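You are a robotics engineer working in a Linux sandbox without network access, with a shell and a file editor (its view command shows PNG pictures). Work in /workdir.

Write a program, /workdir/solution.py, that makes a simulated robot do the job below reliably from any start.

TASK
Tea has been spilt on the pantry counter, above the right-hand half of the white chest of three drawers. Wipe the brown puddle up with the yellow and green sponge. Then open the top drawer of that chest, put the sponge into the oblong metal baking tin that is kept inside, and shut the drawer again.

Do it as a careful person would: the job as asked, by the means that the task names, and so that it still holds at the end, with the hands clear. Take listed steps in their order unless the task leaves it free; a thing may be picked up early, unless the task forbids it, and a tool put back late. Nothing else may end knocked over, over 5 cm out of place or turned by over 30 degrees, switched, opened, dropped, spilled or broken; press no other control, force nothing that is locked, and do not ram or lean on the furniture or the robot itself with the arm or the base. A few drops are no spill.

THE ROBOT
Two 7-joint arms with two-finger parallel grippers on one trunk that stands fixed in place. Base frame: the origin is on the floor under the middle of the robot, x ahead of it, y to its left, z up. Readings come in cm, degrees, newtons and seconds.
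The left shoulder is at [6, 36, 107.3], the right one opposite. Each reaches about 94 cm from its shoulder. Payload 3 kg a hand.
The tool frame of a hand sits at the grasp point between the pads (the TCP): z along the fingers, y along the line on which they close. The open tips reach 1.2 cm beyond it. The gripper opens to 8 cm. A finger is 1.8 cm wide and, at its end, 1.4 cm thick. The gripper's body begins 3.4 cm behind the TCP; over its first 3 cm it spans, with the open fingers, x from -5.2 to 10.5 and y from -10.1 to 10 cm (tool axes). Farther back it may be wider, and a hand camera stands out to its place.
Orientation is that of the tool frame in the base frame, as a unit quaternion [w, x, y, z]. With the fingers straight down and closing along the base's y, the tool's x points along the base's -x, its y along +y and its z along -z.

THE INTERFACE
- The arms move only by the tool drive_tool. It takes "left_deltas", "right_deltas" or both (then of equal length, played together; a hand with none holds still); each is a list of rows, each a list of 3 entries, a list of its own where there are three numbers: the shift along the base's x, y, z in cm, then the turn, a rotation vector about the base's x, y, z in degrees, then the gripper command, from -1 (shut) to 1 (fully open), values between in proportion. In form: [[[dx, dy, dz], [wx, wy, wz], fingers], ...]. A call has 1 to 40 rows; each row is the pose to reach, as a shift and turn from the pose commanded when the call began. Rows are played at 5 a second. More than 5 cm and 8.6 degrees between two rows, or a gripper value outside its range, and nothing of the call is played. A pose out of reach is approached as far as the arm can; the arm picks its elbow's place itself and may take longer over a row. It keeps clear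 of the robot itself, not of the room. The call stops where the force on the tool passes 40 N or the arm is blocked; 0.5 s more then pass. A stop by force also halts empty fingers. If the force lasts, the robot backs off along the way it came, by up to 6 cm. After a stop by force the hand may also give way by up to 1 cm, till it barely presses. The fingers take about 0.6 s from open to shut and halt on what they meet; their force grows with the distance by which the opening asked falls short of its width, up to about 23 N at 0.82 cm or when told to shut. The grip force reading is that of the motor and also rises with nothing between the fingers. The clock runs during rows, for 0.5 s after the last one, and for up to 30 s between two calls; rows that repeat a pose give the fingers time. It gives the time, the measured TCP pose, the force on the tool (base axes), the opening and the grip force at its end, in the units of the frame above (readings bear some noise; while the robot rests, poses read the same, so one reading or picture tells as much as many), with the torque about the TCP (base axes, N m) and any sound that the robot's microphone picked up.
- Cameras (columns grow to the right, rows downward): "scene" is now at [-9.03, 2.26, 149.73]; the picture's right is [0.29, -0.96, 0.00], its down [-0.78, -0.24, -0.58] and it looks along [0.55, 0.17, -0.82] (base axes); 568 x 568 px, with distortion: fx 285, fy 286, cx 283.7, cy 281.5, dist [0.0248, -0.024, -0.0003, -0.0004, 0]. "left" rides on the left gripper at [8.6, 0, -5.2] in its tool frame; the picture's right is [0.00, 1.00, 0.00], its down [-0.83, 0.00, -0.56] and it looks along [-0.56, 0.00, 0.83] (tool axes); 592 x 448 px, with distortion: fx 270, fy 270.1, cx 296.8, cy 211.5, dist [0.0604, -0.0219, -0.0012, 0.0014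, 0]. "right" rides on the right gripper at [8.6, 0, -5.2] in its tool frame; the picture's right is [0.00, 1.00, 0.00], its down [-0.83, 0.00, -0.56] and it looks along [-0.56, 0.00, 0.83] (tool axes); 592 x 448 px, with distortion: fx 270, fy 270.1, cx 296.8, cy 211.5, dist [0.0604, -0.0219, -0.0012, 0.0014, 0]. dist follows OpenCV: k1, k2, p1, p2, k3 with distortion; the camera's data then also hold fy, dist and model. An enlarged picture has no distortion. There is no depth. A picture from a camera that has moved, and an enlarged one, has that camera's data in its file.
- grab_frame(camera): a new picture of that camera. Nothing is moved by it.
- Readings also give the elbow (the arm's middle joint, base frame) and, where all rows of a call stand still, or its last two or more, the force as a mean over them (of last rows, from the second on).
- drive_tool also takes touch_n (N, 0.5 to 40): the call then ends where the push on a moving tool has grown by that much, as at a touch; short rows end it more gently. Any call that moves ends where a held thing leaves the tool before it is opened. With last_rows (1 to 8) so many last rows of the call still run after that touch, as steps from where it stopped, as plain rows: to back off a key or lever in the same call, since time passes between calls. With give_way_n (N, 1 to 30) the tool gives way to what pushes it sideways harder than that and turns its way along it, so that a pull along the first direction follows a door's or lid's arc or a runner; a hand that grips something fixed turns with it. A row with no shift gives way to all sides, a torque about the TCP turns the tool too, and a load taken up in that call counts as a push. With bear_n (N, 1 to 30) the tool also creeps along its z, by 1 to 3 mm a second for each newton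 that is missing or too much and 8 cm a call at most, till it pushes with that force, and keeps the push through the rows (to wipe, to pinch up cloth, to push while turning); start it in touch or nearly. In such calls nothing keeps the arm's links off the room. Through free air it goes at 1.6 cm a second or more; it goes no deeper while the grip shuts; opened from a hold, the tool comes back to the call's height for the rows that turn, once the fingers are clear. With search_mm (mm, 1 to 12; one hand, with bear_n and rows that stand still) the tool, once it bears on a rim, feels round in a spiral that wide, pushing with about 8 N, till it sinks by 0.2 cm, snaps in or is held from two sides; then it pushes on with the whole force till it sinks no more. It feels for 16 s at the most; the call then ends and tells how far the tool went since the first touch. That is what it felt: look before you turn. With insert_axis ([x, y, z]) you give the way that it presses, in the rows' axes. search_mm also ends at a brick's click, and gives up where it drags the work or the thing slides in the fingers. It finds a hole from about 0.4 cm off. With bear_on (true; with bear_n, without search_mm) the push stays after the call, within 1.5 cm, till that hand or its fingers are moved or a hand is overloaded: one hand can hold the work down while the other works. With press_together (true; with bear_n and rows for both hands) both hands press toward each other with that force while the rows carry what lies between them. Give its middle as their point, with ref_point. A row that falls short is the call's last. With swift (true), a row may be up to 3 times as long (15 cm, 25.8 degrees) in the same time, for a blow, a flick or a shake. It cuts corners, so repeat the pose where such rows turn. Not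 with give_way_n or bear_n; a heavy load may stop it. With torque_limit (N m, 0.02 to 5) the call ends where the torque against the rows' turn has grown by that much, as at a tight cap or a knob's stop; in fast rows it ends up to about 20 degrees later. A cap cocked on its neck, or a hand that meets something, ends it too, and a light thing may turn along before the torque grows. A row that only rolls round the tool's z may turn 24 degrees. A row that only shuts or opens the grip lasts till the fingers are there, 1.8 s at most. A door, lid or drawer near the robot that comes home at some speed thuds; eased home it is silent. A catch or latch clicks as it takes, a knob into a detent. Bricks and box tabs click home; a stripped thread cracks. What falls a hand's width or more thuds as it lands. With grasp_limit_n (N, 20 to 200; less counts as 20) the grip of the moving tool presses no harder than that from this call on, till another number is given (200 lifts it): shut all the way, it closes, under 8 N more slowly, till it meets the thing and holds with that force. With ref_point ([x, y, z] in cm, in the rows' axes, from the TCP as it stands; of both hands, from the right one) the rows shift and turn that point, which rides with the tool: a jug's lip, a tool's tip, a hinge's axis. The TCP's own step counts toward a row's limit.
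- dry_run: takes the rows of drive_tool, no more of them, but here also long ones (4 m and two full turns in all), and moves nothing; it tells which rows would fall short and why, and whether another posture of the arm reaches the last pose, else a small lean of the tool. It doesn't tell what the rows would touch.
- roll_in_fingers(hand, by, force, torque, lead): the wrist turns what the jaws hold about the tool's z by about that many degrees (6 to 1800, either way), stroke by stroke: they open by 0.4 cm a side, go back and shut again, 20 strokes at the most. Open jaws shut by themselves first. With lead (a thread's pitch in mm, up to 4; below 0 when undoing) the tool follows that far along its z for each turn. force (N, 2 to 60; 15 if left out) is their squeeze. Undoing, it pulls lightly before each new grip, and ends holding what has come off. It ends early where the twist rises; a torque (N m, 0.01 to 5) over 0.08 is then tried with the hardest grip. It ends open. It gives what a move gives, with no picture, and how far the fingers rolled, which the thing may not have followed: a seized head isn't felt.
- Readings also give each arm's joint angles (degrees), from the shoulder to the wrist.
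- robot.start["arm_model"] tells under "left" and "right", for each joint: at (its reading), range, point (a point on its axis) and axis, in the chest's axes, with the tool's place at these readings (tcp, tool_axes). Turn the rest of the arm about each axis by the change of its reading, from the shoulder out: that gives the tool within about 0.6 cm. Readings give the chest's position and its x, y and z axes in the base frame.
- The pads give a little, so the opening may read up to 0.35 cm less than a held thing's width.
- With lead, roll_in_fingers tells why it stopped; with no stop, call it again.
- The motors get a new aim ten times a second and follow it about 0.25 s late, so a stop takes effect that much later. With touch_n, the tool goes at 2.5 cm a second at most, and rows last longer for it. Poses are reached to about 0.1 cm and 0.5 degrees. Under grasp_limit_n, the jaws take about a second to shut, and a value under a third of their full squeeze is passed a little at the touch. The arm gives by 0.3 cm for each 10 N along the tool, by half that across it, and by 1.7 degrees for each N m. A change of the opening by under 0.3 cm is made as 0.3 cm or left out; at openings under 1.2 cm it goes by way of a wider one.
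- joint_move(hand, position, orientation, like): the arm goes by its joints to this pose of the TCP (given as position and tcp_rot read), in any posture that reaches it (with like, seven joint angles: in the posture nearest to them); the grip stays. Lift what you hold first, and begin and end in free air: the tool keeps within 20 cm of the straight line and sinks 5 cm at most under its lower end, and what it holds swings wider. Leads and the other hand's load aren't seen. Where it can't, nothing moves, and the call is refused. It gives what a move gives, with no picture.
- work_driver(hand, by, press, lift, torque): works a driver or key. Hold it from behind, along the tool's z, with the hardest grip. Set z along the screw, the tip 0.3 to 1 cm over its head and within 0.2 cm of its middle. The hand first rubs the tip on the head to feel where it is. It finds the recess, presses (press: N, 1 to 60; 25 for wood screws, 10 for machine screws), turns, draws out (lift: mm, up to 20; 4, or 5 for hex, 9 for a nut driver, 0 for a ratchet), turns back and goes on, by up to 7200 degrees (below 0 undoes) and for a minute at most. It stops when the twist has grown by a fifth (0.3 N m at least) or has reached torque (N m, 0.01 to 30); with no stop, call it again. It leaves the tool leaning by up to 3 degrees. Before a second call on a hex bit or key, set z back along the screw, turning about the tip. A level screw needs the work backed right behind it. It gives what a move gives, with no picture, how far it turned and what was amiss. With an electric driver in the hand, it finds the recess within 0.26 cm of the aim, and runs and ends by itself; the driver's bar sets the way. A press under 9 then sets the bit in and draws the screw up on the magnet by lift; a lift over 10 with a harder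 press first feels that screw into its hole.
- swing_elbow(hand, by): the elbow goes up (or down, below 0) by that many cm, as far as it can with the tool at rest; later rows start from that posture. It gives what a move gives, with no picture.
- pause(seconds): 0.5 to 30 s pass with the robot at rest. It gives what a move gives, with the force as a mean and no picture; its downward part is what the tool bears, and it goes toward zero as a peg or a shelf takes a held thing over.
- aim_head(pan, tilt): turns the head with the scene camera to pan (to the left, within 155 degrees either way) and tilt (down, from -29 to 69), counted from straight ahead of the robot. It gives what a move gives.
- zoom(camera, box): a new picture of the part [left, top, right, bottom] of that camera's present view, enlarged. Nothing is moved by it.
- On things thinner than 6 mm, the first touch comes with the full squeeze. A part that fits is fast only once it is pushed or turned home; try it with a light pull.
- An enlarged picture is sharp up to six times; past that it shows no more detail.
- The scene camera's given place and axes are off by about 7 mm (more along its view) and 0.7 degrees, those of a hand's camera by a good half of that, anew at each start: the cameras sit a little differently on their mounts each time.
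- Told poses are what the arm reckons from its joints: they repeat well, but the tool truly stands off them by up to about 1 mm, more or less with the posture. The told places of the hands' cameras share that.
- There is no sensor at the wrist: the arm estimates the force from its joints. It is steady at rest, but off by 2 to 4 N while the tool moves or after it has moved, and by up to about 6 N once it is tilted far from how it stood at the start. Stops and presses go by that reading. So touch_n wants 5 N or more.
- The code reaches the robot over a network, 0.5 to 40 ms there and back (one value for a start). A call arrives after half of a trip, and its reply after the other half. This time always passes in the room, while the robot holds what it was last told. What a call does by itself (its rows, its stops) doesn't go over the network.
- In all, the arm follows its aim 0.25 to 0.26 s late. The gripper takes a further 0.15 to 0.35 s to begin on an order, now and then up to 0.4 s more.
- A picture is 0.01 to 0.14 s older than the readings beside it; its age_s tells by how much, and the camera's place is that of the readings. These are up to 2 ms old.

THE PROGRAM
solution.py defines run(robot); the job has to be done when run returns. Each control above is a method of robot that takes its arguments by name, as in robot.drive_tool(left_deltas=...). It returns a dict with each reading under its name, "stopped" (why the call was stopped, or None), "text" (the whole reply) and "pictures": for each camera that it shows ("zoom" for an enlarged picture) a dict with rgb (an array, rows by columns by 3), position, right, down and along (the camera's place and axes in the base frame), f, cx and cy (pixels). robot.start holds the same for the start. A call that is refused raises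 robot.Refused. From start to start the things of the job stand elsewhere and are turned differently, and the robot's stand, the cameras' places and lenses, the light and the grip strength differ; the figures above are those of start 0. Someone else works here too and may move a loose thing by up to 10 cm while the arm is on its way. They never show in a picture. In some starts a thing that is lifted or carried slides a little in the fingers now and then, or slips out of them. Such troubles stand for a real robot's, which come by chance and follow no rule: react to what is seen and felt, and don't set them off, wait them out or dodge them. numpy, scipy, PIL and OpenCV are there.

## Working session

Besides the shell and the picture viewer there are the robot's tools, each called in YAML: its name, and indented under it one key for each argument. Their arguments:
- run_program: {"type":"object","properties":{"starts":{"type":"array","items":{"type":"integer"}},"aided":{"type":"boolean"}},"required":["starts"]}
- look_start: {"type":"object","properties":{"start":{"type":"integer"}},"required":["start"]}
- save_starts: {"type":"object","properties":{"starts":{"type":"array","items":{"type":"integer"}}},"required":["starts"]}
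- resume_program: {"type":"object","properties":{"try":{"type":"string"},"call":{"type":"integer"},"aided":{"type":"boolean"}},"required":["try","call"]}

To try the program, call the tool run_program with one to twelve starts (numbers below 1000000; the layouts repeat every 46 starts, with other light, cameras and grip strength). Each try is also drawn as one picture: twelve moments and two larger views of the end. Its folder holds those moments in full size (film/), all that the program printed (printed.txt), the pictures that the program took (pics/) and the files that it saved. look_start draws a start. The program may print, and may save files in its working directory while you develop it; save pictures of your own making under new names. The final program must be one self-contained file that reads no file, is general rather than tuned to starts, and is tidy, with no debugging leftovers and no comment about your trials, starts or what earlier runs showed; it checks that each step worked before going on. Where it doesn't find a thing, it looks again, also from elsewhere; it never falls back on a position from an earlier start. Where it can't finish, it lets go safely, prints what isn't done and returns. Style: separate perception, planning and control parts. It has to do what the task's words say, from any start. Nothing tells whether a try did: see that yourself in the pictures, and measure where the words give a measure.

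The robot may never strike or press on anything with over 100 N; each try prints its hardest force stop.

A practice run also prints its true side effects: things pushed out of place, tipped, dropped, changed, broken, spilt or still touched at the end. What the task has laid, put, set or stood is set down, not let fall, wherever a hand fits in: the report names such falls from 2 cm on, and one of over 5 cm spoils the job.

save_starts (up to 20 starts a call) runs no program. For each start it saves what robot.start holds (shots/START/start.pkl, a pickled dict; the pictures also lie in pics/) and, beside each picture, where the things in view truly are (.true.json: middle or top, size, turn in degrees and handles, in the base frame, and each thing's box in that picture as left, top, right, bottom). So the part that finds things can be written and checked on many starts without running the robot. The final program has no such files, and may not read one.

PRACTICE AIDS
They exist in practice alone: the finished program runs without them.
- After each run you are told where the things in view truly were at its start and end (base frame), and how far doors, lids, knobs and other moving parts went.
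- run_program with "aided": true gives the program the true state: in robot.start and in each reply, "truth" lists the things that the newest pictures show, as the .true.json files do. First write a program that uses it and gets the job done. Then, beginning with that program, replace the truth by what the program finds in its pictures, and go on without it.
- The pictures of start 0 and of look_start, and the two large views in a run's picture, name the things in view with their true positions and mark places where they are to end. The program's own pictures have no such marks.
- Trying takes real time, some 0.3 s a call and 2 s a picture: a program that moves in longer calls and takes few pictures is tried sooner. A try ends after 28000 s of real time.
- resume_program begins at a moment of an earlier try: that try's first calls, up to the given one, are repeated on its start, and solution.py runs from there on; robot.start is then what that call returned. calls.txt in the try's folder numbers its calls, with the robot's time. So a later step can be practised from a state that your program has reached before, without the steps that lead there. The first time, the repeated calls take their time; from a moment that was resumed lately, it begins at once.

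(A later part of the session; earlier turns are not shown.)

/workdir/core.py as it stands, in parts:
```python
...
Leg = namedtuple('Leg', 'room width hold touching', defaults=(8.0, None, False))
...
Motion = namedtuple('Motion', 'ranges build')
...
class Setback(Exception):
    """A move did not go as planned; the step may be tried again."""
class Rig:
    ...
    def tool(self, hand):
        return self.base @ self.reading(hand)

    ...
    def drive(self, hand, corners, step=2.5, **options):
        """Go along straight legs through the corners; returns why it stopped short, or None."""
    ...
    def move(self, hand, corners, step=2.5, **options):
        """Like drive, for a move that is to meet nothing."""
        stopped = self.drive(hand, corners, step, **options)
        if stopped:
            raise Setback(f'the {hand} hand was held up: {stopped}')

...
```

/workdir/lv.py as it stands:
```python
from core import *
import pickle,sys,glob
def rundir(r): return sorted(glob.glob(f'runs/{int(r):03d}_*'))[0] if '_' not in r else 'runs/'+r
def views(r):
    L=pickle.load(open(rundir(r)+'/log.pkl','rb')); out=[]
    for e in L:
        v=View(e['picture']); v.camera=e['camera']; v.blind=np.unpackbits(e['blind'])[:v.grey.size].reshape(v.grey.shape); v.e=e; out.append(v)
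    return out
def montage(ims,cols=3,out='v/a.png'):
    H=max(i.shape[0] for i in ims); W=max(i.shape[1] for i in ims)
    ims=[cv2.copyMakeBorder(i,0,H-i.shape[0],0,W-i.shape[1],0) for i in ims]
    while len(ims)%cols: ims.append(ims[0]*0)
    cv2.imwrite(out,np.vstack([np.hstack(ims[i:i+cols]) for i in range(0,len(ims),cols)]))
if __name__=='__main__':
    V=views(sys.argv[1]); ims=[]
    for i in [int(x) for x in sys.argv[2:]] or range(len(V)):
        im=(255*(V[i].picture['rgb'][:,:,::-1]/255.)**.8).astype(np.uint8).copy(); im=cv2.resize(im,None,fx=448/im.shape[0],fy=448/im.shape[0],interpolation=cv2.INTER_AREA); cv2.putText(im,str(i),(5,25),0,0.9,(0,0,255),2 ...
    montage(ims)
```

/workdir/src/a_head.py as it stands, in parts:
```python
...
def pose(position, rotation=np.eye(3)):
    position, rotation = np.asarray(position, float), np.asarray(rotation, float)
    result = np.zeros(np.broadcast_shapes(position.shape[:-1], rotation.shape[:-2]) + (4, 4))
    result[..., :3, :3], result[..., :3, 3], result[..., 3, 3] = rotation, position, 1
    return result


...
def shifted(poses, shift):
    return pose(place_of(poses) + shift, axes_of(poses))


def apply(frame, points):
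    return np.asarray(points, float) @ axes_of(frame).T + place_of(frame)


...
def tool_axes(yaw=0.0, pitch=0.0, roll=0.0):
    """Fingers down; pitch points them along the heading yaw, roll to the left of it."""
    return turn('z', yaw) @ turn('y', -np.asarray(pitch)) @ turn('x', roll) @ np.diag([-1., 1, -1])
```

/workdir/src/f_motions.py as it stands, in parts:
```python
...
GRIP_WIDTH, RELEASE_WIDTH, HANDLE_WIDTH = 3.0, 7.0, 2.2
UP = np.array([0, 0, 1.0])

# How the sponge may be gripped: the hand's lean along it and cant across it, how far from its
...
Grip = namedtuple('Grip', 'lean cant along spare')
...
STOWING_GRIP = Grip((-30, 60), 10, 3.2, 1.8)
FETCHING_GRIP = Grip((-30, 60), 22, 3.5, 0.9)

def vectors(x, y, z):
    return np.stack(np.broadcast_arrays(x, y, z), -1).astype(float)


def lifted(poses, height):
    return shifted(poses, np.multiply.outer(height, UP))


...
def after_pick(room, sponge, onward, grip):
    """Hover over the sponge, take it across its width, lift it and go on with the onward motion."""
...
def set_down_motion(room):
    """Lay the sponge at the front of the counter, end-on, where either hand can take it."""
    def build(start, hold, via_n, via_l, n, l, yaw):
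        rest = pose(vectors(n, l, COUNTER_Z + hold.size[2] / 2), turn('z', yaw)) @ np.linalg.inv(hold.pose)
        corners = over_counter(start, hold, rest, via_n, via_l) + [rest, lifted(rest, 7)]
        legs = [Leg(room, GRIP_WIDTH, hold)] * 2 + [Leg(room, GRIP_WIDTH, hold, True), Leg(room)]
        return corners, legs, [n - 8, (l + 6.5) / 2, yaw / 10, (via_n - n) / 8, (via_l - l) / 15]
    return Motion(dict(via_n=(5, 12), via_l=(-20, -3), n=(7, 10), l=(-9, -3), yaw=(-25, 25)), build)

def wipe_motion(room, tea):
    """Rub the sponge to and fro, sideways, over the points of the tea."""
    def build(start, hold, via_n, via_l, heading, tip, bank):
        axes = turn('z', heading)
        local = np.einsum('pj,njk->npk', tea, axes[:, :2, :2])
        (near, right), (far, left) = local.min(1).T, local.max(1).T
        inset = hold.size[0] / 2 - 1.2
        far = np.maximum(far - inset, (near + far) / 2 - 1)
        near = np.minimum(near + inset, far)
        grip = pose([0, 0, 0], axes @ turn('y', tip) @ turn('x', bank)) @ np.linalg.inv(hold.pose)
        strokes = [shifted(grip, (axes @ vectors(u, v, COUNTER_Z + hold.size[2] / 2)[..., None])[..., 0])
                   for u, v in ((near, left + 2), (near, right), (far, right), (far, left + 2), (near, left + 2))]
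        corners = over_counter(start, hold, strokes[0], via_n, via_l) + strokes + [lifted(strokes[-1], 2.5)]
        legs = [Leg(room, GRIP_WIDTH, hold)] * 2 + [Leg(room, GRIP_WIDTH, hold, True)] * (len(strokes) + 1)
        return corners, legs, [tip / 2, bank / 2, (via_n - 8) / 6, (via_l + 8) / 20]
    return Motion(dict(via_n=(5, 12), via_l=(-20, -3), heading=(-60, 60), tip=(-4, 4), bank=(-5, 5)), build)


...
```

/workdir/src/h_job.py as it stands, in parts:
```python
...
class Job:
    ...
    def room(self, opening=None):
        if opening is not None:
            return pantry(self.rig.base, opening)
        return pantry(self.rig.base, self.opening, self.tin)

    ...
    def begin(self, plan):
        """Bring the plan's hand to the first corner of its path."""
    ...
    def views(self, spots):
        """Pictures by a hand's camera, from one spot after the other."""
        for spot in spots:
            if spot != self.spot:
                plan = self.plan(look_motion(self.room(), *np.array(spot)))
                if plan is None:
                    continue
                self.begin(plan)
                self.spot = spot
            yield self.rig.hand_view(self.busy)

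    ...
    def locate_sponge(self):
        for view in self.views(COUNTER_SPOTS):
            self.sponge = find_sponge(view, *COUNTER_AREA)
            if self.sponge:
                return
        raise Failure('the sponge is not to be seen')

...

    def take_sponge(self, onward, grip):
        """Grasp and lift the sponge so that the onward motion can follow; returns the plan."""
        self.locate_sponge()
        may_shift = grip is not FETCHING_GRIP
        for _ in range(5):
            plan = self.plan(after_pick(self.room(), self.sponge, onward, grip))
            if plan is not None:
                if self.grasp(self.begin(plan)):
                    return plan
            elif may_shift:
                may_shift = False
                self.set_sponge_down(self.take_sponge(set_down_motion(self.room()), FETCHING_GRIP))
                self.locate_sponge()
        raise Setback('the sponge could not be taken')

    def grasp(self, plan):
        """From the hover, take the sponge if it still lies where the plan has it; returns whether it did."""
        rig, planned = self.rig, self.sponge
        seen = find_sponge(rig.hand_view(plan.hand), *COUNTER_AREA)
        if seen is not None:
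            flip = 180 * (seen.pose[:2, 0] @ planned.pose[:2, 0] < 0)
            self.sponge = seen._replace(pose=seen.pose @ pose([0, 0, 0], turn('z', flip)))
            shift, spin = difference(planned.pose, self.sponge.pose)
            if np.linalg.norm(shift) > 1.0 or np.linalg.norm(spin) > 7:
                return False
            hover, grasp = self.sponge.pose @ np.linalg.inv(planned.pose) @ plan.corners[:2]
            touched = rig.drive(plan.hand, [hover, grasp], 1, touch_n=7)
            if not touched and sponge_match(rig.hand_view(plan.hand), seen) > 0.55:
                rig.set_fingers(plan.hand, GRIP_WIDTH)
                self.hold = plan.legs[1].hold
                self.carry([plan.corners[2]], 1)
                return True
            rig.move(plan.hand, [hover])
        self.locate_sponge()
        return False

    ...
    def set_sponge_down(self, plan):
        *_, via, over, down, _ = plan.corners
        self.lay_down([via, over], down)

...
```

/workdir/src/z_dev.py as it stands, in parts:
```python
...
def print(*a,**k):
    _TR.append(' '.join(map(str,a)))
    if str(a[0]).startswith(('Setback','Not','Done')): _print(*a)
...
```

```bash
cd /workdir; export OMP_NUM_THREADS=1; cat > sub.py <<'E'
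def sub(p,pairs):
    s=open(p).read()
    for a,b in pairs:
        if isinstance(a,tuple): a=s[s.index(a[0]):(s.index(a[1],s.index(a[0])) if a[1] else None)]
        assert a in s,a
        s=s.replace(a,b)
    open(p,'w').write(s)
E
python3 - <<'E'
from sub import sub
sub('src/f_motions.py',[("def wipe_motion",'''def drag_motion(room, sponge):
    """Press the fingertips into the sponge's top and slide it to the free front of the counter."""
    def build(heading, pitch, roll, u):
        top = apply(sponge.pose, vectors(u, 0, sponge.size[2] / 2))
        pressed = pose(top, tool_axes(heading, pitch, roll)) @ pose([0, 0, DRAG_DENT - 1.2])
        dragged = shifted(pressed, [*(FREE_PLACE - sponge.pose[:2, 3]), 0])
        corners = [lifted(pressed, 5), pressed, dragged, lifted(dragged, 5)]
        return corners, [Leg(room, 1.0)] * 3, [u, pitch / 15, roll / 5]
    return Motion(dict(heading=(-100, 100), pitch=(-10, 35), roll=(-15, 15), u=(-2.5, 2.5)), build)


def wipe_motion'''),
("[n - 8, (l + 6.5) / 2, yaw / 10,","[n - FREE_PLACE[0], (l - FREE_PLACE[1]) / 2, yaw / 10,"),
("UP = np.array([0, 0, 1.0])\n","DRAG_DENT = 1.0\nFREE_PLACE = np.array([8.0, -6.5])\nUP = np.array([0, 0, 1.0])\n"),
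("FETCHING_GRIP = Grip((-30, 60), 22, 3.5, 0.9)","FETCHING_GRIP = Grip((-30, 50), 20, 3.0, 1.4)")])
sub('src/h_job.py',[(("    def take_sponge","    def grasp"),'''    def take_sponge(self, onward, grip):
        """Grasp and lift the sponge so that the onward motion can follow; returns the plan."""
        self.locate_sponge()
        for attempt in range(5):
            plan = self.plan(after_pick(self.room(), self.sponge, onward, grip))
            if plan is None and attempt < 2:
                self.free_sponge()
            elif plan is not None and self.grasp(self.begin(plan)):
                return plan
        raise Setback('the sponge could not be taken')

    def free_sponge(self):
        """Bring the sponge to a place with more room: carried if the fingers fit round it, else slid."""
        plan = self.plan(after_pick(self.room(), self.sponge, set_down_motion(self.room()), FETCHING_GRIP))
        if plan is None:
            plan = self.begin(self.plan(drag_motion(self.room(), self.sponge)))
            self.rig.drive(plan.hand, plan.corners[1:3], 0.5, touch_n=15)
            self.rig.move(plan.hand, [lifted(self.rig.tool(plan.hand), 5)])
        elif self.grasp(self.begin(plan)):
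            self.set_sponge_down(plan)
        self.locate_sponge()

'''),
("                self.begin(plan)\n                self.spot = spot","                self.begin(plan)\n                self.spot = spot")])
E
python3 build.py dev
```

```text
(no output)
```

run_program:
  starts: [7,4,6,13]
  aided: true

```text
start 7: the program ran to its end; ended at 271 s after 111 calls; force stops 0; side effects: none; picture: runs/020_start7/film.png
truly, at the start (base frame, cm): sponge middle [65.5, 28.6, 89.1]; top pantry drawer middle [67.5, 32.3, 67.0], slid to 0.0 (shut 0.0, open 29.6); loaf pan middle [89.4, 23.1, 64.4], turned -135.0 degrees; black tea box middle [50.8, 48.7, 90.3], turned -130.0 degrees; chai tea box middle [44.1, 55.4, 90.3], turned -136.0 degrees; wooden tray middle [56.0, 51.1, 90.4], turned -135.0 degrees; lemon tea box middle [58.5, 56.4, 90.3], turned -133.0 degrees; mint tea box middle [51.8, 63.1, 90.3], turned -139.0 degrees; kettle switch middle [75.7, 34.2, 91.3], turned to 0.0 degrees (shut 0.0, open 14.0); kettle plug middle [84.9, 55.2, 103.0], turned -45.0 degrees; kettle lid middle [86.3, 31.0, 109.0], turned to -0.0 degrees (shut 0.0, open 82.0)
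truly, at the end (base frame, cm): sponge middle [88.4, 23.6, 63.4]; top pantry drawer middle [67.5, 32.3, 67.0], slid to 0.0 (shut 0.0, open 29.6); loaf pan middle [89.4, 23.1, 64.4], turned -135.0 degrees; chai tea box middle [44.1, 55.4, 90.3], turned -136.0 degrees; black tea box middle [50.8, 48.7, 90.3], turned -130.0 degrees; microwave timer dial middle [61.0, -54.8, 101.2], turned to 0.0 degrees (shut 0.0, open 180.0); wooden tray middle [56.0, 51.1, 90.4], turned -135.0 degrees; microwave start button middle [60.3, -56.6, 94.9], slid to -0.0 (shut 0.0, open 0.3); mint tea box middle [51.8, 63.1, 90.3], turned -139.0 degrees; microwave stop button middle [62.9, -54.0, 94.9], slid to -0.0 (shut 0.0, open 0.3); lemon tea box middle [58.5, 56.4, 90.3], turned -133.0 degrees; slotted wooden block middle [52.8, -72.7, 97.5], turned -139.0 degrees
truly, parts that move: top pantry drawer slides from 0 (shut) to 296 (open) mm: 0 at the start, 0 to 230.1 on the way, 0 at the end; kettle switch turns from 0 (shut) to 14 (open) degrees: 0 at the start, 0 to 0 on the way, 0 at the end; kettle lid turns from 0 (shut) to 82 (open) degrees: -0 at the start, -0 to -0 on the way, -0 at the end; microwave timer dial turns from 0 (shut) to 180 (open) degrees: 0 at the start, 0 to 0 on the way, 0 at the end; microwave stop button slides from 0 (shut) to 3 (open) mm: -0 at the start, -0 to -0 on the way, -0 at the end; microwave start button slides from 0 (shut) to 3 (open) mm: -0 at the start, -0 to -0 on the way, -0 at the end; microwave door turns from 0 (shut) to 95 (open) degrees: 0 at the start, 0 to 0 on the way, 0 at the end; rice cooker cook button slides from 0 (shut) to 3 (open) mm: -0 at the start, -0 to -0 on the way, -0 at the end
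Done.

start 4: the program ran to its end; ended at 382 s after 136 calls; force stops 0; side effects: sponge was let fall 2 cm into its place; picture: runs/020_start4/film.png
truly, at the start (base frame, cm): sponge middle [65.3, 21.6, 89.1]; top pantry drawer middle [67.5, 32.3, 67.0], slid to 0.0 (shut 0.0, open 29.6); loaf pan middle [92.6, 25.4, 64.4], turned -57.0 degrees; black tea box middle [50.8, 48.7, 90.3], turned -130.0 degrees; wooden tray middle [56.0, 51.1, 90.4], turned -135.0 degrees; chai tea box middle [44.1, 55.4, 90.3], turned -136.0 degrees; lemon tea box middle [58.5, 56.4, 90.3], turned -133.0 degrees; mint tea box middle [51.8, 63.1, 90.3], turned -139.0 degrees; kettle switch middle [75.7, 34.2, 91.3], turned to 0.0 degrees (shut 0.0, open 14.0); kettle lid middle [86.3, 31.0, 109.0], turned to -0.0 degrees (shut 0.0, open 82.0); kettle plug middle [84.9, 55.2, 103.0], turned -45.0 degrees; kettle middle [84.3, 29.1, 98.9], turned -135.0 degrees
truly, at the end (base frame, cm): top pantry drawer middle [67.5, 32.3, 67.0], slid to 0.0 (shut 0.0, open 29.6); loaf pan middle [92.6, 25.4, 64.4], turned -57.0 degrees; chai tea box middle [44.1, 55.4, 90.3], turned -136.0 degrees; black tea box middle [50.8, 48.7, 90.3], turned -130.0 degrees; microwave timer dial middle [61.0, -54.8, 101.2], turned to 0.0 degrees (shut 0.0, open 180.0); wooden tray middle [56.0, 51.1, 90.4], turned -135.0 degrees; microwave start button middle [60.3, -56.6, 94.9], slid to -0.0 (shut 0.0, open 0.3); mint tea box middle [51.8, 63.1, 90.3], turned -139.0 degrees; microwave stop button middle [62.9, -54.0, 94.9], slid to -0.0 (shut 0.0, open 0.3); lemon tea box middle [58.5, 56.4, 90.3], turned -133.0 degrees; slotted wooden block middle [52.8, -72.7, 97.5],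 turned -139.0 degrees
truly, parts that move: top pantry drawer slides from 0 (shut) to 296 (open) mm: 0 at the start, 0 to 221.1 on the way, 0 at the end; kettle switch turns from 0 (shut) to 14 (open) degrees: 0 at the start, 0 to 0 on the way, 0 at the end; kettle lid turns from 0 (shut) to 82 (open) degrees: -0 at the start, -0 to -0 on the way, -0 at the end; microwave timer dial turns from 0 (shut) to 180 (open) degrees: 0 at the start, 0 to 0 on the way, 0 at the end; microwave door turns from 0 (shut) to 95 (open) degrees: 0 at the start, 0 to 0 on the way, 0 at the end; microwave stop button slides from 0 (shut) to 3 (open) mm: -0 at the start, -0 to -0 on the way, -0 at the end; microwave start button slides from 0 (shut) to 3 (open) mm: -0 at the start, -0 to -0 on the way, -0 at the end; rice cooker cook button slides from 0 (shut) to 3 (open) mm: -0 at the start, -0 to -0 on the way, -0 at the end
Setback: the sponge could not be taken.
Done.

start 6: the program ran to its end; ended at 240 s after 96 calls; force stops 0; side effects: none; picture: runs/020_start6/film.png
truly, at the start (base frame, cm): sponge middle [72.8, 15.9, 89.1]; top pantry drawer middle [74.5, 25.3, 67.0], slid to 0.0 (shut 0.0, open 29.6); loaf pan middle [100.2, 17.8, 64.4], turned -41.0 degrees; black tea box middle [57.9, 41.7, 90.3], turned -130.0 degrees; chai tea box middle [51.2, 48.4, 90.3], turned -136.0 degrees; wooden tray middle [63.1, 44.0, 90.4], turned -135.0 degrees; lemon tea box middle [65.5, 49.3, 90.3], turned -133.0 degrees; mint tea box middle [58.8, 56.0, 90.3], turned -139.0 degrees; kettle switch middle [82.8, 27.2, 91.3], turned to 0.0 degrees (shut 0.0, open 14.0); microwave door middle [84.4, -48.3, 98.7], turned to 0.0 degrees (shut 0.0, open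 95.0); kettle plug middle [91.9, 48.1, 103.0], turned -45.0 degrees
truly, at the end (base frame, cm): sponge middle [97.7, 14.3, 63.4]; top pantry drawer middle [74.5, 25.3, 67.0], slid to 0.0 (shut 0.0, open 29.6); loaf pan middle [100.2, 17.8, 64.4], turned -41.0 degrees; chai tea box middle [51.2, 48.4, 90.3], turned -136.0 degrees; black tea box middle [57.9, 41.7, 90.3], turned -130.0 degrees; mint tea box middle [58.8, 56.0, 90.3], turned -139.0 degrees; wooden tray middle [63.1, 44.0, 90.4], turned -135.0 degrees; lemon tea box middle [65.5, 49.3, 90.3], turned -133.0 degrees; microwave timer dial middle [68.1, -61.9, 101.2], turned to 0.0 degrees (shut 0.0, open 180.0)
truly, parts that move: top pantry drawer slides from 0 (shut) to 296 (open) mm: 0 at the start, 0 to 291.5 on the way, 0 at the end; kettle switch turns from 0 (shut) to 14 (open) degrees: 0 at the start, 0 to 0 on the way, 0 at the end; microwave door turns from 0 (shut) to 95 (open) degrees: 0 at the start, 0 to 0 on the way, 0 at the end; microwave timer dial turns from 0 (shut) to 180 (open) degrees: 0 at the start, 0 to 0 on the way, 0 at the end; microwave stop button slides from 0 (shut) to 3 (open) mm: -0 at the start, -0 to -0 on the way, -0 at the end; microwave start button slides from 0 (shut) to 3 (open) mm: -0 at the start, -0 to -0 on the way, -0 at the end; kettle lid turns from 0 (shut) to 82 (open) degrees: -0 at the start, -0 to -0 on the way, -0 at the end; rice cooker cook button slides from 0 (shut) to 3 (open) mm: -0 at the start, -0 to -0 on the way, -0 at the end
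Done.

start 13: the program ran to its end; ended at 731 s after 243 calls; force stops 0; side effects: none; picture: runs/020_start13/film.png
truly, at the start (base frame, cm): sponge middle [66.5, 25.5, 89.1]; top pantry drawer middle [67.5, 32.3, 67.0], slid to 0.0 (shut 0.0, open 29.6); loaf pan middle [94.3, 24.4, 64.4], turned -41.0 degrees; black tea box middle [50.8, 48.7, 90.3], turned -130.0 degrees; wooden tray middle [56.0, 51.1, 90.4], turned -135.0 degrees; lemon tea box middle [58.5, 56.4, 90.3], turned -133.0 degrees; chai tea box middle [44.1, 55.4, 90.3], turned -136.0 degrees; kettle switch middle [75.7, 34.2, 91.3], turned to 0.0 degrees (shut 0.0, open 14.0); mint tea box middle [51.8, 63.1, 90.3], turned -139.0 degrees; kettle lid middle [86.3, 31.0, 109.0], turned to -0.0 degrees (shut 0.0, open 82.0); kettle plug middle [84.9, 55.2, 103.0], turned -45.0 degrees; kettle middle [84.3, 29.1, 98.9], turned -135.0 degrees; kettle cord middle [87.9, 41.8, 89.7]; kettle base middle [86.5, 31.3, 88.6], turned -135.0 degrees
truly, at the end (base frame, cm): sponge middle [66.6, 22.1, 89.1]; top pantry drawer middle [67.5, 32.3, 67.0], slid to -0.0 (shut 0.0, open 29.6); loaf pan middle [94.3, 24.4, 64.4], turned -41.0 degrees; chai tea box middle [44.1, 55.4, 90.3], turned -136.0 degrees; black tea box middle [50.8, 48.7, 90.3], turned -130.0 degrees; microwave timer dial middle [61.0, -54.8, 101.2], turned to 0.0 degrees (shut 0.0, open 180.0); microwave start button middle [60.3, -56.6, 94.9], slid to -0.0 (shut 0.0, open 0.3); wooden tray middle [56.0, 51.1, 90.4], turned -135.0 degrees; mint tea box middle [51.8, 63.1, 90.3], turned -139.0 degrees; microwave stop button middle [62.9, -54.0, 94.9], slid to -0.0 (shut 0.0, open 0.3); lemon tea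 box middle [58.5, 56.4, 90.3], turned -133.0 degrees; slotted wooden block middle [52.8, -72.7, 97.5], turned -139.0 degrees
truly, parts that move: top pantry drawer slides from 0 (shut) to 296 (open) mm: 0 at the start, 0 to 226.8 on the way, -0 at the end; kettle switch turns from 0 (shut) to 14 (open) degrees: 0 at the start, 0 to 0 on the way, 0 at the end; kettle lid turns from 0 (shut) to 82 (open) degrees: -0 at the start, -0 to -0 on the way, -0 at the end; microwave door turns from 0 (shut) to 95 (open) degrees: 0 at the start, 0 to 0 on the way, 0 at the end; microwave timer dial turns from 0 (shut) to 180 (open) degrees: 0 at the start, 0 to 0 on the way, 0 at the end; microwave start button slides from 0 (shut) to 3 (open) mm: -0 at the start, -0 to -0 on the way, -0 at the end; microwave stop button slides from 0 (shut) to 3 (open) mm: -0 at the start, -0 to -0 on the way, -0 at the end; rice cooker cook button slides from 0 (shut) to 3 (open) mm: -0 at the start, -0 to -0 on the way, -0 at the end
Setback: the sponge could not be taken.
Setback: the sponge could not be taken.
Setback: the sponge could not be taken.
Setback: the sponge could not be taken.
Setback: the sponge could not be taken.
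Not done: put the sponge into the tin (several tries came to nothing).
```

```bash
cd /workdir; sed -n '15,60p' runs/020_start7/trace.txt | cut -c1-200; echo ......; grep -n "^plan\|sponge\|match\|Setback\|tin\|opening" runs/020_start4/trace.txt | cut -c1-170 | sed -n '14,80p'
```

```text
base (-55.08 24.70 0.00 yaw -44.7)
  view 3 #12 right views
  tea 54.4 cm2 (array([  5.4, -21.2]), array([ 15.3, -14. ]))
  view 4 #13 right views
  sponge ('(12.17 -0.78 89.10 yaw 176.1)', array([9. , 6.2, 3.2]))
plan right take_sponge None
plan left take_sponge None
plan right free_sponge None
plan left free_sponge None
plan right free_sponge 7.9 in 1s (11.0 -0.7 95.9|0.45 0.20 -0.87|22) (11.0 -0.7 90.9|0.45 0.20 -0.87|22) (6.8 -6.5 90.9|0.45 0.20 -0.87|22) (6.8 -6.5 95.9|0.45 0.20 -0.87|22)
plan left free_sponge 0.5 in 1s (12.1 -0.8 95.9|0.03 0.02 -1.00|-80) (12.1 -0.8 90.9|0.03 0.02 -1.00|-80) (7.9 -6.5 90.9|0.03 0.02 -1.00|-80) (7.9 -6.5 95.9|0.03 0.02 -1.00|-80)
  #15 follow right [[14, -55, -21, 144, -17, 89, 2]]
  #17 follow left [[4, 16, 3, 114, -4, 50, -25]]
  #18 48s l (12.1 -0.9 95.9|0.03 0.02 -1.00|-80) w1.0/0.0 F[0, 0, -1] q[4, 16, 3, 114, -4, 50, -26]  
  TRUTH sponge #19 [ 8.6 -4.9 90. ]
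  #19 54s l (8.1 -6.6 91.5|0.03 0.02 -1.00|-80) w0.9/0.0 F[2, 0, 8] q[10, 24, 4, 110, -6, 46, -18] {'touch_n': 15} 
  TRUTH sponge #20 [ 9.1 -1.6 89.1]
  #20 55s l (8.0 -6.5 95.8|0.03 0.02 -1.00|-79) w1.0/0.1 F[0, 1, 0] q[9, 20, 4, 109, -5, 52, -19]  
plan left views 0.5 in 0s (-5.4 -14.0 104.8|0.21 -0.01 -0.98|-3) (-5.4 -14.0 104.8|0.21 -0.01 -0.98|-3)
  #23 follow left [[28, 14, 1, 105, -14, 58, 78]]
  #24 61s l (-5.4 -14.1 104.7|0.21 -0.01 -0.98|-3) w8.0/0.1 F[-1, 1, 0] q[30, 14, -1, 105, -13, 58, 78]  
  view 5 #25 left views
  sponge ('(9.09 -1.35 89.10 yaw 173.8)', array([9. , 6.2, 3.2]))
plan left take_sponge None
plan right take_sponge None
plan left free_sponge 1.0 in 2s (6.2 -1.0 96.8|0.26 -0.03 -0.97|-6) (6.2 -1.0 89.8|0.48 -0.05 -0.88|-6) (6.2 -1.0 93.0|0.48 -0.05 -0.88|-6) (5.2 -6.9 93.0|0.48 -0.05 -0.88|-6) (5.1 -6.5 91.8|0.48 -0.0
  #26 follow left [[27, 8, -14, 128, -17, 36, 65]]
  #27 76s l (6.3 -1.0 96.8|0.26 -0.02 -0.97|-6) w7.6/0.0 F[-1, 0, -1] q[27, 8, -14, 128, -17, 36, 65]  
  view 6 #28 left grasp
  sponge ('(8.94 -1.51 89.10 yaw 174.6)', array([9. , 6.2, 3.2]))
  #29 80s l (6.1 -1.2 89.7|0.47 -0.05 -0.88|-6) w7.6/0.1 F[-1, 0, 0] q[35, 16, -22, 131, -47, 23, 95] {'touch_n': 7} 
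  view 7 #30 left grasp
  match 0.91
  #31 83s l (6.0 -1.3 89.8|0.47 -0.05 -0.88|-6) w3.3/9.2 F[-1, 0, 2] q[35, 16, -22, 131, -47, 23, 95]  
  TRUTH sponge #32 [ 9.4 -1.4 91.9]
  #32 84s l (6.2 -1.1 92.9|0.48 -0.04 -0.88|-6) w3.2/9.1 F[-1, 0, -1] q[34, 12, -21, 132, -45, 27, 92]  
  TRUTH sponge #33 [ 8.3 -6.5 90.8]
  #33 86s l (5.1 -6.5 91.8|0.48 -0.01 -0.88|-0) w3.2/8.8 F[-2, 0, -1] q[36, 19, -18, 122, -39, 32, 96]  
  TRUTH sponge #34 [ 8.3 -6.5 89.2]
  #34 88s l (5.2 -6.5 89.9|0.48 -0.00 -0.88|0) w3.2/9.4 F[-2, 0, 2] q[36, 22, -19, 122, -39, 30, 98] {'touch_n': 5} 
  #35 89s l (5.2 -6.4 89.8|0.49 0.00 -0.87|-0) w8.0/0.0 F[-1, -1, 0] q[36, 22, -19, 122, -40, 31, 98]  
  #36 91s l (5.1 -6.5 96.8|0.48 -0.01 -0.88|0) w8.0/0.1 F[-2, 0, -1] q[36, 14, -18, 121, -36, 38, 92]  
plan left views 0.1 in 0s (-5.5 -13.9 104.7|0.22 0.00 -0.98|0) (-5.5 -13.9 104.7|0.22 0.00 -0.98|0)
  #37 follow left [[37, 14, -8, 105, -12, 58, 80]]
  #38 94s l (-5.4 -13.9 104.8|0.22 0.00 -0.98|0) w8.0/0.1 F[0, 0, -1] q[37, 14, -8, 105, -12, 58, 80]  
  view 8 #39 left views
......
43:  TRUTH sponge #30 [ 7.9 -6.5 89.4]
47:plan right views 0.1 in 0s (-5.4 -14.0 104.7|0.21 -0.00 -0.98|-0) (-5.4 -14.0 104.7|0.21 -0.00 -0.98|-0)
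52:plan right pull_handle 2.3 in 1s (-4.9 -20.7 71.4|0.97 0.09 -0.25|-85) (0.9 -20.2 70.0|0.97 0.09 -0.25|-85) (-21.2 -20.2 70.0|0.97 0.09 -0.25|-85) (-25.0 -20.6 71.0|0.
64:plan right views 1.1 in 0s (-14.7 -20.1 96.2|-0.06 -0.00 -1.00|1) (-14.7 -20.1 96.2|-0.06 -0.00 -1.00|1)
68:  opening 22.00000000000002
70:  tin (-3.00 0.50 61.40 yaw 0.0)
71:  in tin False
72:plan right views 0.0 in 0s (-5.5 -14.0 104.8|0.21 0.00 -0.98|0) (-5.5 -14.0 104.8|0.21 0.00 -0.98|0)
76:  sponge ('(7.42 -6.84 89.10 yaw 177.5)', array([9. , 6.2, 3.2]))
77:plan right take_sponge None
78:plan left take_sponge None
79:plan right free_sponge 1.1 in 2s (5.3 -6.7 96.8|0.26 -0.01 -0.97|-2) (5.3 -6.7 89.8|0.37 -0.02 -0.93|-2) (5.3 -6.7 92.8|0.37 -0.02 -0.93|-2) (5.8 -6.4 92.8|0.37 -0.02 
83:  sponge ('(7.80 -6.66 89.10 yaw 178.7)', array([9. , 6.2, 3.2]))
86:  match 0.78
88:  TRUTH sponge #66 [ 7.4 -6.9 91.5]
90:  TRUTH sponge #67 [ 8.1 -6.6 90.7]
92:  TRUTH sponge #68 [ 8.  -6.6 89.2]
96:plan right views 0.1 in 0s (-5.4 -14.0 104.7|0.21 -0.00 -0.98|-0) (-5.4 -14.0 104.7|0.21 -0.00 -0.98|-0)
100:  sponge ('(7.67 -6.75 89.10 yaw 180.0)', array([9. , 6.2, 3.2]))
101:plan right take_sponge None
102:plan left take_sponge None
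103:plan right free_sponge 1.2 in 2s (5.4 -6.7 96.8|0.26 -0.00 -0.97|-0) (5.4 -6.7 89.8|0.39 -0.00 -0.92|-0) (5.4 -6.7 92.9|0.39 -0.00 -0.92|-0) (5.7 -6.6 92.9|0.39 -0.00
107:  sponge ('(7.98 -6.60 89.10 yaw 180.0)', array([9. , 6.2, 3.2]))
110:  match 0.81
112:  TRUTH sponge #80 [ 8.  -6.7 91.8]
114:  TRUTH sponge #81 [ 8.1 -6.6 90.8]
116:  TRUTH sponge #82 [ 8.2 -6.5 89.2]
120:plan right views 0.1 in 0s (-5.4 -14.0 104.7|0.21 -0.00 -0.98|-0) (-5.4 -14.0 104.7|0.21 -0.00 -0.98|-0)
124:  sponge ('(7.75 -6.70 89.10 yaw 178.8)', array([9. , 6.2, 3.2]))
125:plan right take_sponge None
126:plan left take_sponge None
127:plan right take_sponge None
128:plan left take_sponge None
129:plan right take_sponge None
130:plan left take_sponge None
131:Setback: the sponge could not be taken.
132:plan right views 0.0 in 0s (-14.7 -20.0 96.2|-0.07 0.00 -1.00|-0) (-14.7 -20.0 96.2|-0.07 0.00 -1.00|-0)
136:  tin (6.60 -22.50 61.40 yaw 168.0)
137:  in tin False
138:plan right views 0.0 in 0s (-5.5 -14.0 104.8|0.21 0.00 -0.98|0) (-5.5 -14.0 104.8|0.21 0.00 -0.98|0)
142:  sponge ('(7.75 -6.66 89.10 yaw 178.6)', array([9. , 6.2, 3.2]))
143:plan right take_sponge 35.6 in 12s (4.5 -6.6 97.2|0.26 -0.01 -0.97|-1) (4.5 -6.6 90.2|0.79 -0.02 -0.61|-1) (4.5 -6.6 93.7|0.79 -0.02 -0.61|-1) (-3.9 -20.5 96.7|0.26 -
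144:plan left take_sponge 64.2 in 12s (5.1 -6.6 96.5|0.26 -0.05 -0.97|-1) (5.1 -6.6 89.5|0.75 -0.06 -0.66|-1) (5.1 -6.6 93.0|0.75 -0.06 -0.66|-1) (-4.0 -21.9 95.7|0.25 0.
148:  sponge ('(8.12 -6.53 89.10 yaw 180.0)', array([9. , 6.2, 3.2]))
151:  match 0.03
153:plan right views 0.1 in 0s (-5.4 -14.0 104.8|0.21 -0.00 -0.98|-0) (-5.4 -14.0 104.8|0.21 -0.00 -0.98|-0)
157:  sponge ('(7.82 -6.66 89.10 yaw 178.7)', array([9. , 6.2, 3.2]))
158:plan right take_sponge 179.8 in 11s (9.1 -6.7 96.9|0.26 0.04 -0.96|-1) (9.1 -6.7 89.9|0.47 0.03 -0.88|-1) (9.1 -6.7 92.0|0.47 0.03 -0.88|-1) (-2.4 -21.9 94.4|0.71 -0.
159:plan left take_sponge 45.9 in 10s (4.6 -6.6 96.9|0.26 -0.03 -0.97|-1) (4.6 -6.6 89.9|0.58 -0.04 -0.81|-1) (4.6 -6.6 94.3|0.58 -0.04 -0.81|-1) (-5.0 -13.4 94.9|0.21 -0
164:  sponge ('(8.12 -6.53 89.10 yaw 180.0)', array([9. , 6.2, 3.2]))
167:  match 0.94
169:  TRUTH sponge #113 [ 8.1 -6.7 93. ]
171:  TRUTH sponge #114 [ -2.3 -13.4  92.5]
174:  TRUTH sponge #116 [ -2.5 -13.5  72.3]
176:  TRUTH sponge #117 [  1.9 -21.1  72.3]
178:  TRUTH sponge #118 [  2.  -21.2  65.5]
180:  TRUTH sponge #119 [  1.5 -21.2  63.4]
183:plan left views 0.0 in 0s (-14.8 -19.9 96.2|-0.06 -0.00 -1.00|0) (-14.8 -19.9 96.2|-0.06 -0.00 -1.00|0)
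187:  tin (6.80 -22.70 61.40 yaw 167.2)
188:  in tin True
189:plan left shut_drawer 0.7 in 1s (-23.3 -16.1 79.9|0.58 -0.01 -0.81|-1) (-23.3 -16.1 75.9|0.58 -0.01 -0.81|-1) (-20.8 -16.1 75.9|0.58 -0.01 -0.81|-1) (-10.8 -16.1 75.9
193:  TRUTH sponge #128 [ 21.2 -21.4  63.4]
196:  TRUTH sponge #129 [ 23.6 -21.4  63.4]
200:plan left views 0.1 in 0s (-5.5 -14.1 104.7|0.21 0.00 -0.98|0) (-5.5 -14.1 104.7|0.21 0.00 -0.98|0)
204:  opening -0.49999999999999867
```

```bash
cd /workdir; grep -n "^plan\|sponge\|match\|Setback\|tin\|opening" runs/020_start13/trace.txt | cut -c1-130 | sed -n '14,60p'
```

```text
44:  TRUTH sponge #32 [ 7.9 -6.4 90.7]
46:  TRUTH sponge #33 [ 7.9 -6.4 89.2]
50:plan left views 0.1 in 0s (-5.5 -13.9 104.7|0.22 0.00 -0.98|0) (-5.5 -13.9 104.7|0.22 0.00 -0.98|0)
55:plan left pull_handle 0.6 in 1s (-4.9 -19.9 71.4|0.97 -0.08 -0.24|-95) (0.9 -20.4 70.0|0.97 -0.08 -0.24|-95) (-21.8 -20.4 70.0|
67:plan left views 0.4 in 0s (-14.8 -20.1 96.2|-0.07 0.00 -1.00|-1) (-14.8 -20.1 96.2|-0.07 0.00 -1.00|-1)
71:  opening 22.70000000000002
73:  tin (-2.90 0.50 61.40 yaw 0.0)
74:  in tin False
75:plan left views 0.0 in 0s (-5.5 -14.1 104.8|0.21 -0.00 -0.98|-0) (-5.5 -14.1 104.8|0.21 -0.00 -0.98|-0)
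79:  sponge ('(7.82 -6.60 89.10 yaw 180.0)', array([9. , 6.2, 3.2]))
80:plan left take_sponge None
81:plan right take_sponge None
82:plan left free_sponge 0.1 in 2s (7.5 -6.6 96.8|0.26 -0.00 -0.97|-0) (7.5 -6.6 89.8|0.57 -0.00 -0.82|-0) (7.5 -6.6 92.8|0.57 -0.
86:  sponge ('(7.97 -6.45 89.10 yaw 180.0)', array([9. , 6.2, 3.2]))
89:  match 0.91
91:  TRUTH sponge #66 [ 7.7 -6.5 91.6]
93:  TRUTH sponge #67 [ 7.9 -6.4 90.8]
95:  TRUTH sponge #68 [ 7.9 -6.5 89.2]
99:plan left views 0.1 in 0s (-5.5 -13.9 104.7|0.22 0.00 -0.98|0) (-5.5 -13.9 104.7|0.22 0.00 -0.98|0)
103:  sponge ('(7.75 -6.75 89.10 yaw 180.0)', array([9. , 6.2, 3.2]))
104:plan left take_sponge None
105:plan right take_sponge None
106:plan left free_sponge 0.1 in 2s (7.8 -6.8 96.8|0.26 -0.00 -0.97|-0) (7.8 -6.8 89.8|0.66 -0.00 -0.75|-0) (7.8 -6.8 92.9|0.66 -0
110:  sponge ('(7.90 -6.60 89.10 yaw 0.0)', array([9. , 6.2, 3.2]))
113:  match 0.93
118:  TRUTH sponge #83 [ 7.8 -6.7 91.6]
120:  TRUTH sponge #84 [ 7.9 -6.4 90.7]
122:  TRUTH sponge #85 [ 8.1 -6.4 89.2]
126:plan left views 0.1 in 0s (-5.5 -13.9 104.7|0.22 0.00 -0.98|0) (-5.5 -13.9 104.7|0.22 0.00 -0.98|0)
130:  sponge ('(7.87 -6.67 89.10 yaw 178.4)', array([9. , 6.2, 3.2]))
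131:plan left take_sponge None
132:plan right take_sponge None
133:plan left take_sponge None
134:plan right take_sponge None
135:plan left take_sponge None
136:plan right take_sponge None
137:Setback: the sponge could not be taken.
138:plan left views 0.0 in 0s (-14.8 -20.0 96.2|-0.06 -0.00 -1.00|0) (-14.8 -20.0 96.2|-0.06 -0.00 -1.00|0)
142:  tin (-2.90 0.10 61.40 yaw 0.0)
143:  in tin False
144:plan left views 0.0 in 0s (-5.5 -14.1 104.7|0.21 -0.00 -0.98|-0) (-5.5 -14.1 104.7|0.21 -0.00 -0.98|-0)
148:  sponge ('(7.98 -6.67 89.10 yaw 180.0)', array([9. , 6.2, 3.2]))
149:plan left take_sponge None
150:plan right take_sponge None
151:plan left free_sponge 0.1 in 2s (8.0 -6.7 96.8|0.26 -0.00 -0.97|-0) (8.0 -6.7 89.8|0.72 -0.00 -0.69|-0) (8.0 -6.7 92.8|0.72 -0
155:  sponge ('(8.05 -6.53 89.10 yaw 180.0)', array([9. , 6.2, 3.2]))
158:  match 0.93
```

```bash
cd /workdir; export OMP_NUM_THREADS=1; sed -n '66,71p;133,152p;178,186p' runs/020_start4/trace.txt | cut -c1-140 | grep -B1 -A1 view | grep -v "^--" | head -40; python3 - <<'E'
from lv import *
V=views('020_start4'); W=views('020_start13')
print([(i,v.e['caller'],v.e['n']) for i,v in enumerate(V)])
E
```

```text
  #54 122s r (-14.8 -20.2 96.2|-0.06 0.00 -1.00|1) w8.0/0.1 F[0, -1, 0] q[90, 54, -76, 101, 52, 75, -46]  
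  view 8 #55 right views
  opening 22.00000000000002
  view 9 #56 right views
  tin (-3.00 0.50 61.40 yaw 0.0)
  #89 237s r (-14.7 -19.9 96.3|-0.07 -0.01 -1.00|0) w8.0/0.0 F[0, 0, 1] q[84, 40, -63, 102, 37, 66, -37]  
  view 17 #90 right views
  tin (6.60 -22.50 61.40 yaw 168.0)
  in tin False
plan right views 0.0 in 0s (-5.5 -14.0 104.8|0.21 0.00 -0.98|0) (-5.5 -14.0 104.8|0.21 0.00 -0.98|0)
  #91 follow right [[85, 39, -62, 92, 42, 60, -32]]
  #92 242s r (-5.5 -14.0 104.8|0.21 0.00 -0.98|0) w8.0/0.1 F[-3, -1, -1] q[83, 36, -58, 92, 39, 59, -30]  
  view 18 #93 right views
  sponge ('(7.75 -6.66 89.10 yaw 178.6)', array([9. , 6.2, 3.2]))
  #96 270s r (4.5 -6.5 97.1|0.26 -0.01 -0.96|-2) w8.0/0.1 F[-1, 1, 0] q[44, 44, -1, 72, 1, 49, 0]  
  view 19 #97 right grasp
  sponge ('(8.12 -6.53 89.10 yaw 180.0)', array([9. , 6.2, 3.2]))
  #98 274s r (4.9 -6.6 90.2|0.79 -0.00 -0.61|0) w8.0/0.1 F[1, 1, 2] q[41, 49, 4, 95, 1, -16, -5] {'touch_n': 7} 
  view 20 #99 right grasp
  match 0.03
  #120 346s l (-5.1 -13.4 95.0|0.21 -0.01 -0.98|-3) w7.0/0.0 F[0, 1, 0] q[63, 24, -36, 112, 3, 44, 70]  
plan left views 0.0 in 0s (-14.8 -19.9 96.2|-0.06 -0.00 -1.00|0) (-14.8 -19.9 96.2|-0.06 -0.00 -1.00|0)
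  #121 follow left [[58, 30, -26, 96, 19, 59, 70]]
  #122 349s l (-14.7 -19.9 96.3|-0.07 0.00 -1.00|0) w8.0/0.0 F[0, 1, 1] q[57, 30, -25, 96, 19, 59, 70]  
  view 25 #123 left views
[(0, 'find_chest_by_head', 0), (1, 'find_chest_by_head', 7), (2, 'views', 11), (3, 'views', 12), (4, 'views', 13), (5, 'grasp', 18), (6, 'grasp', 20), (7, 'views', 35), (8, 'views', 55), (9, 'views', 56), (10, 'views', 59), (11, 'grasp', 62), (12, 'grasp', 64), (13, 'views', 73), (14, 'grasp', 76), (15, 'grasp', 78), (16, 'views', 87), (17, 'views', 90), (18, 'views', 93), (19, 'grasp', 97), (20, 'grasp', 99), (21, 'views', 103), (22, 'grasp', 109), (23, 'grasp', 111), (24, 'stow', 115), (25, 'views', 123), (26, 'views', 133)]
```

```bash
cd /workdir; export OMP_NUM_THREADS=1; python3 - <<'E'
from lv import *
V=views('020_start4'); W=views('020_start13'); X=views('020_start6')
ims=[]
for v in [V[9],V[20],V[23],V[24],V[25],W[9]]:
    ims.append((255*(v.picture['rgb'][:,:,::-1]/255.)**.7).astype(np.uint8))
montage(ims)
E
```

```text
(no output)
```

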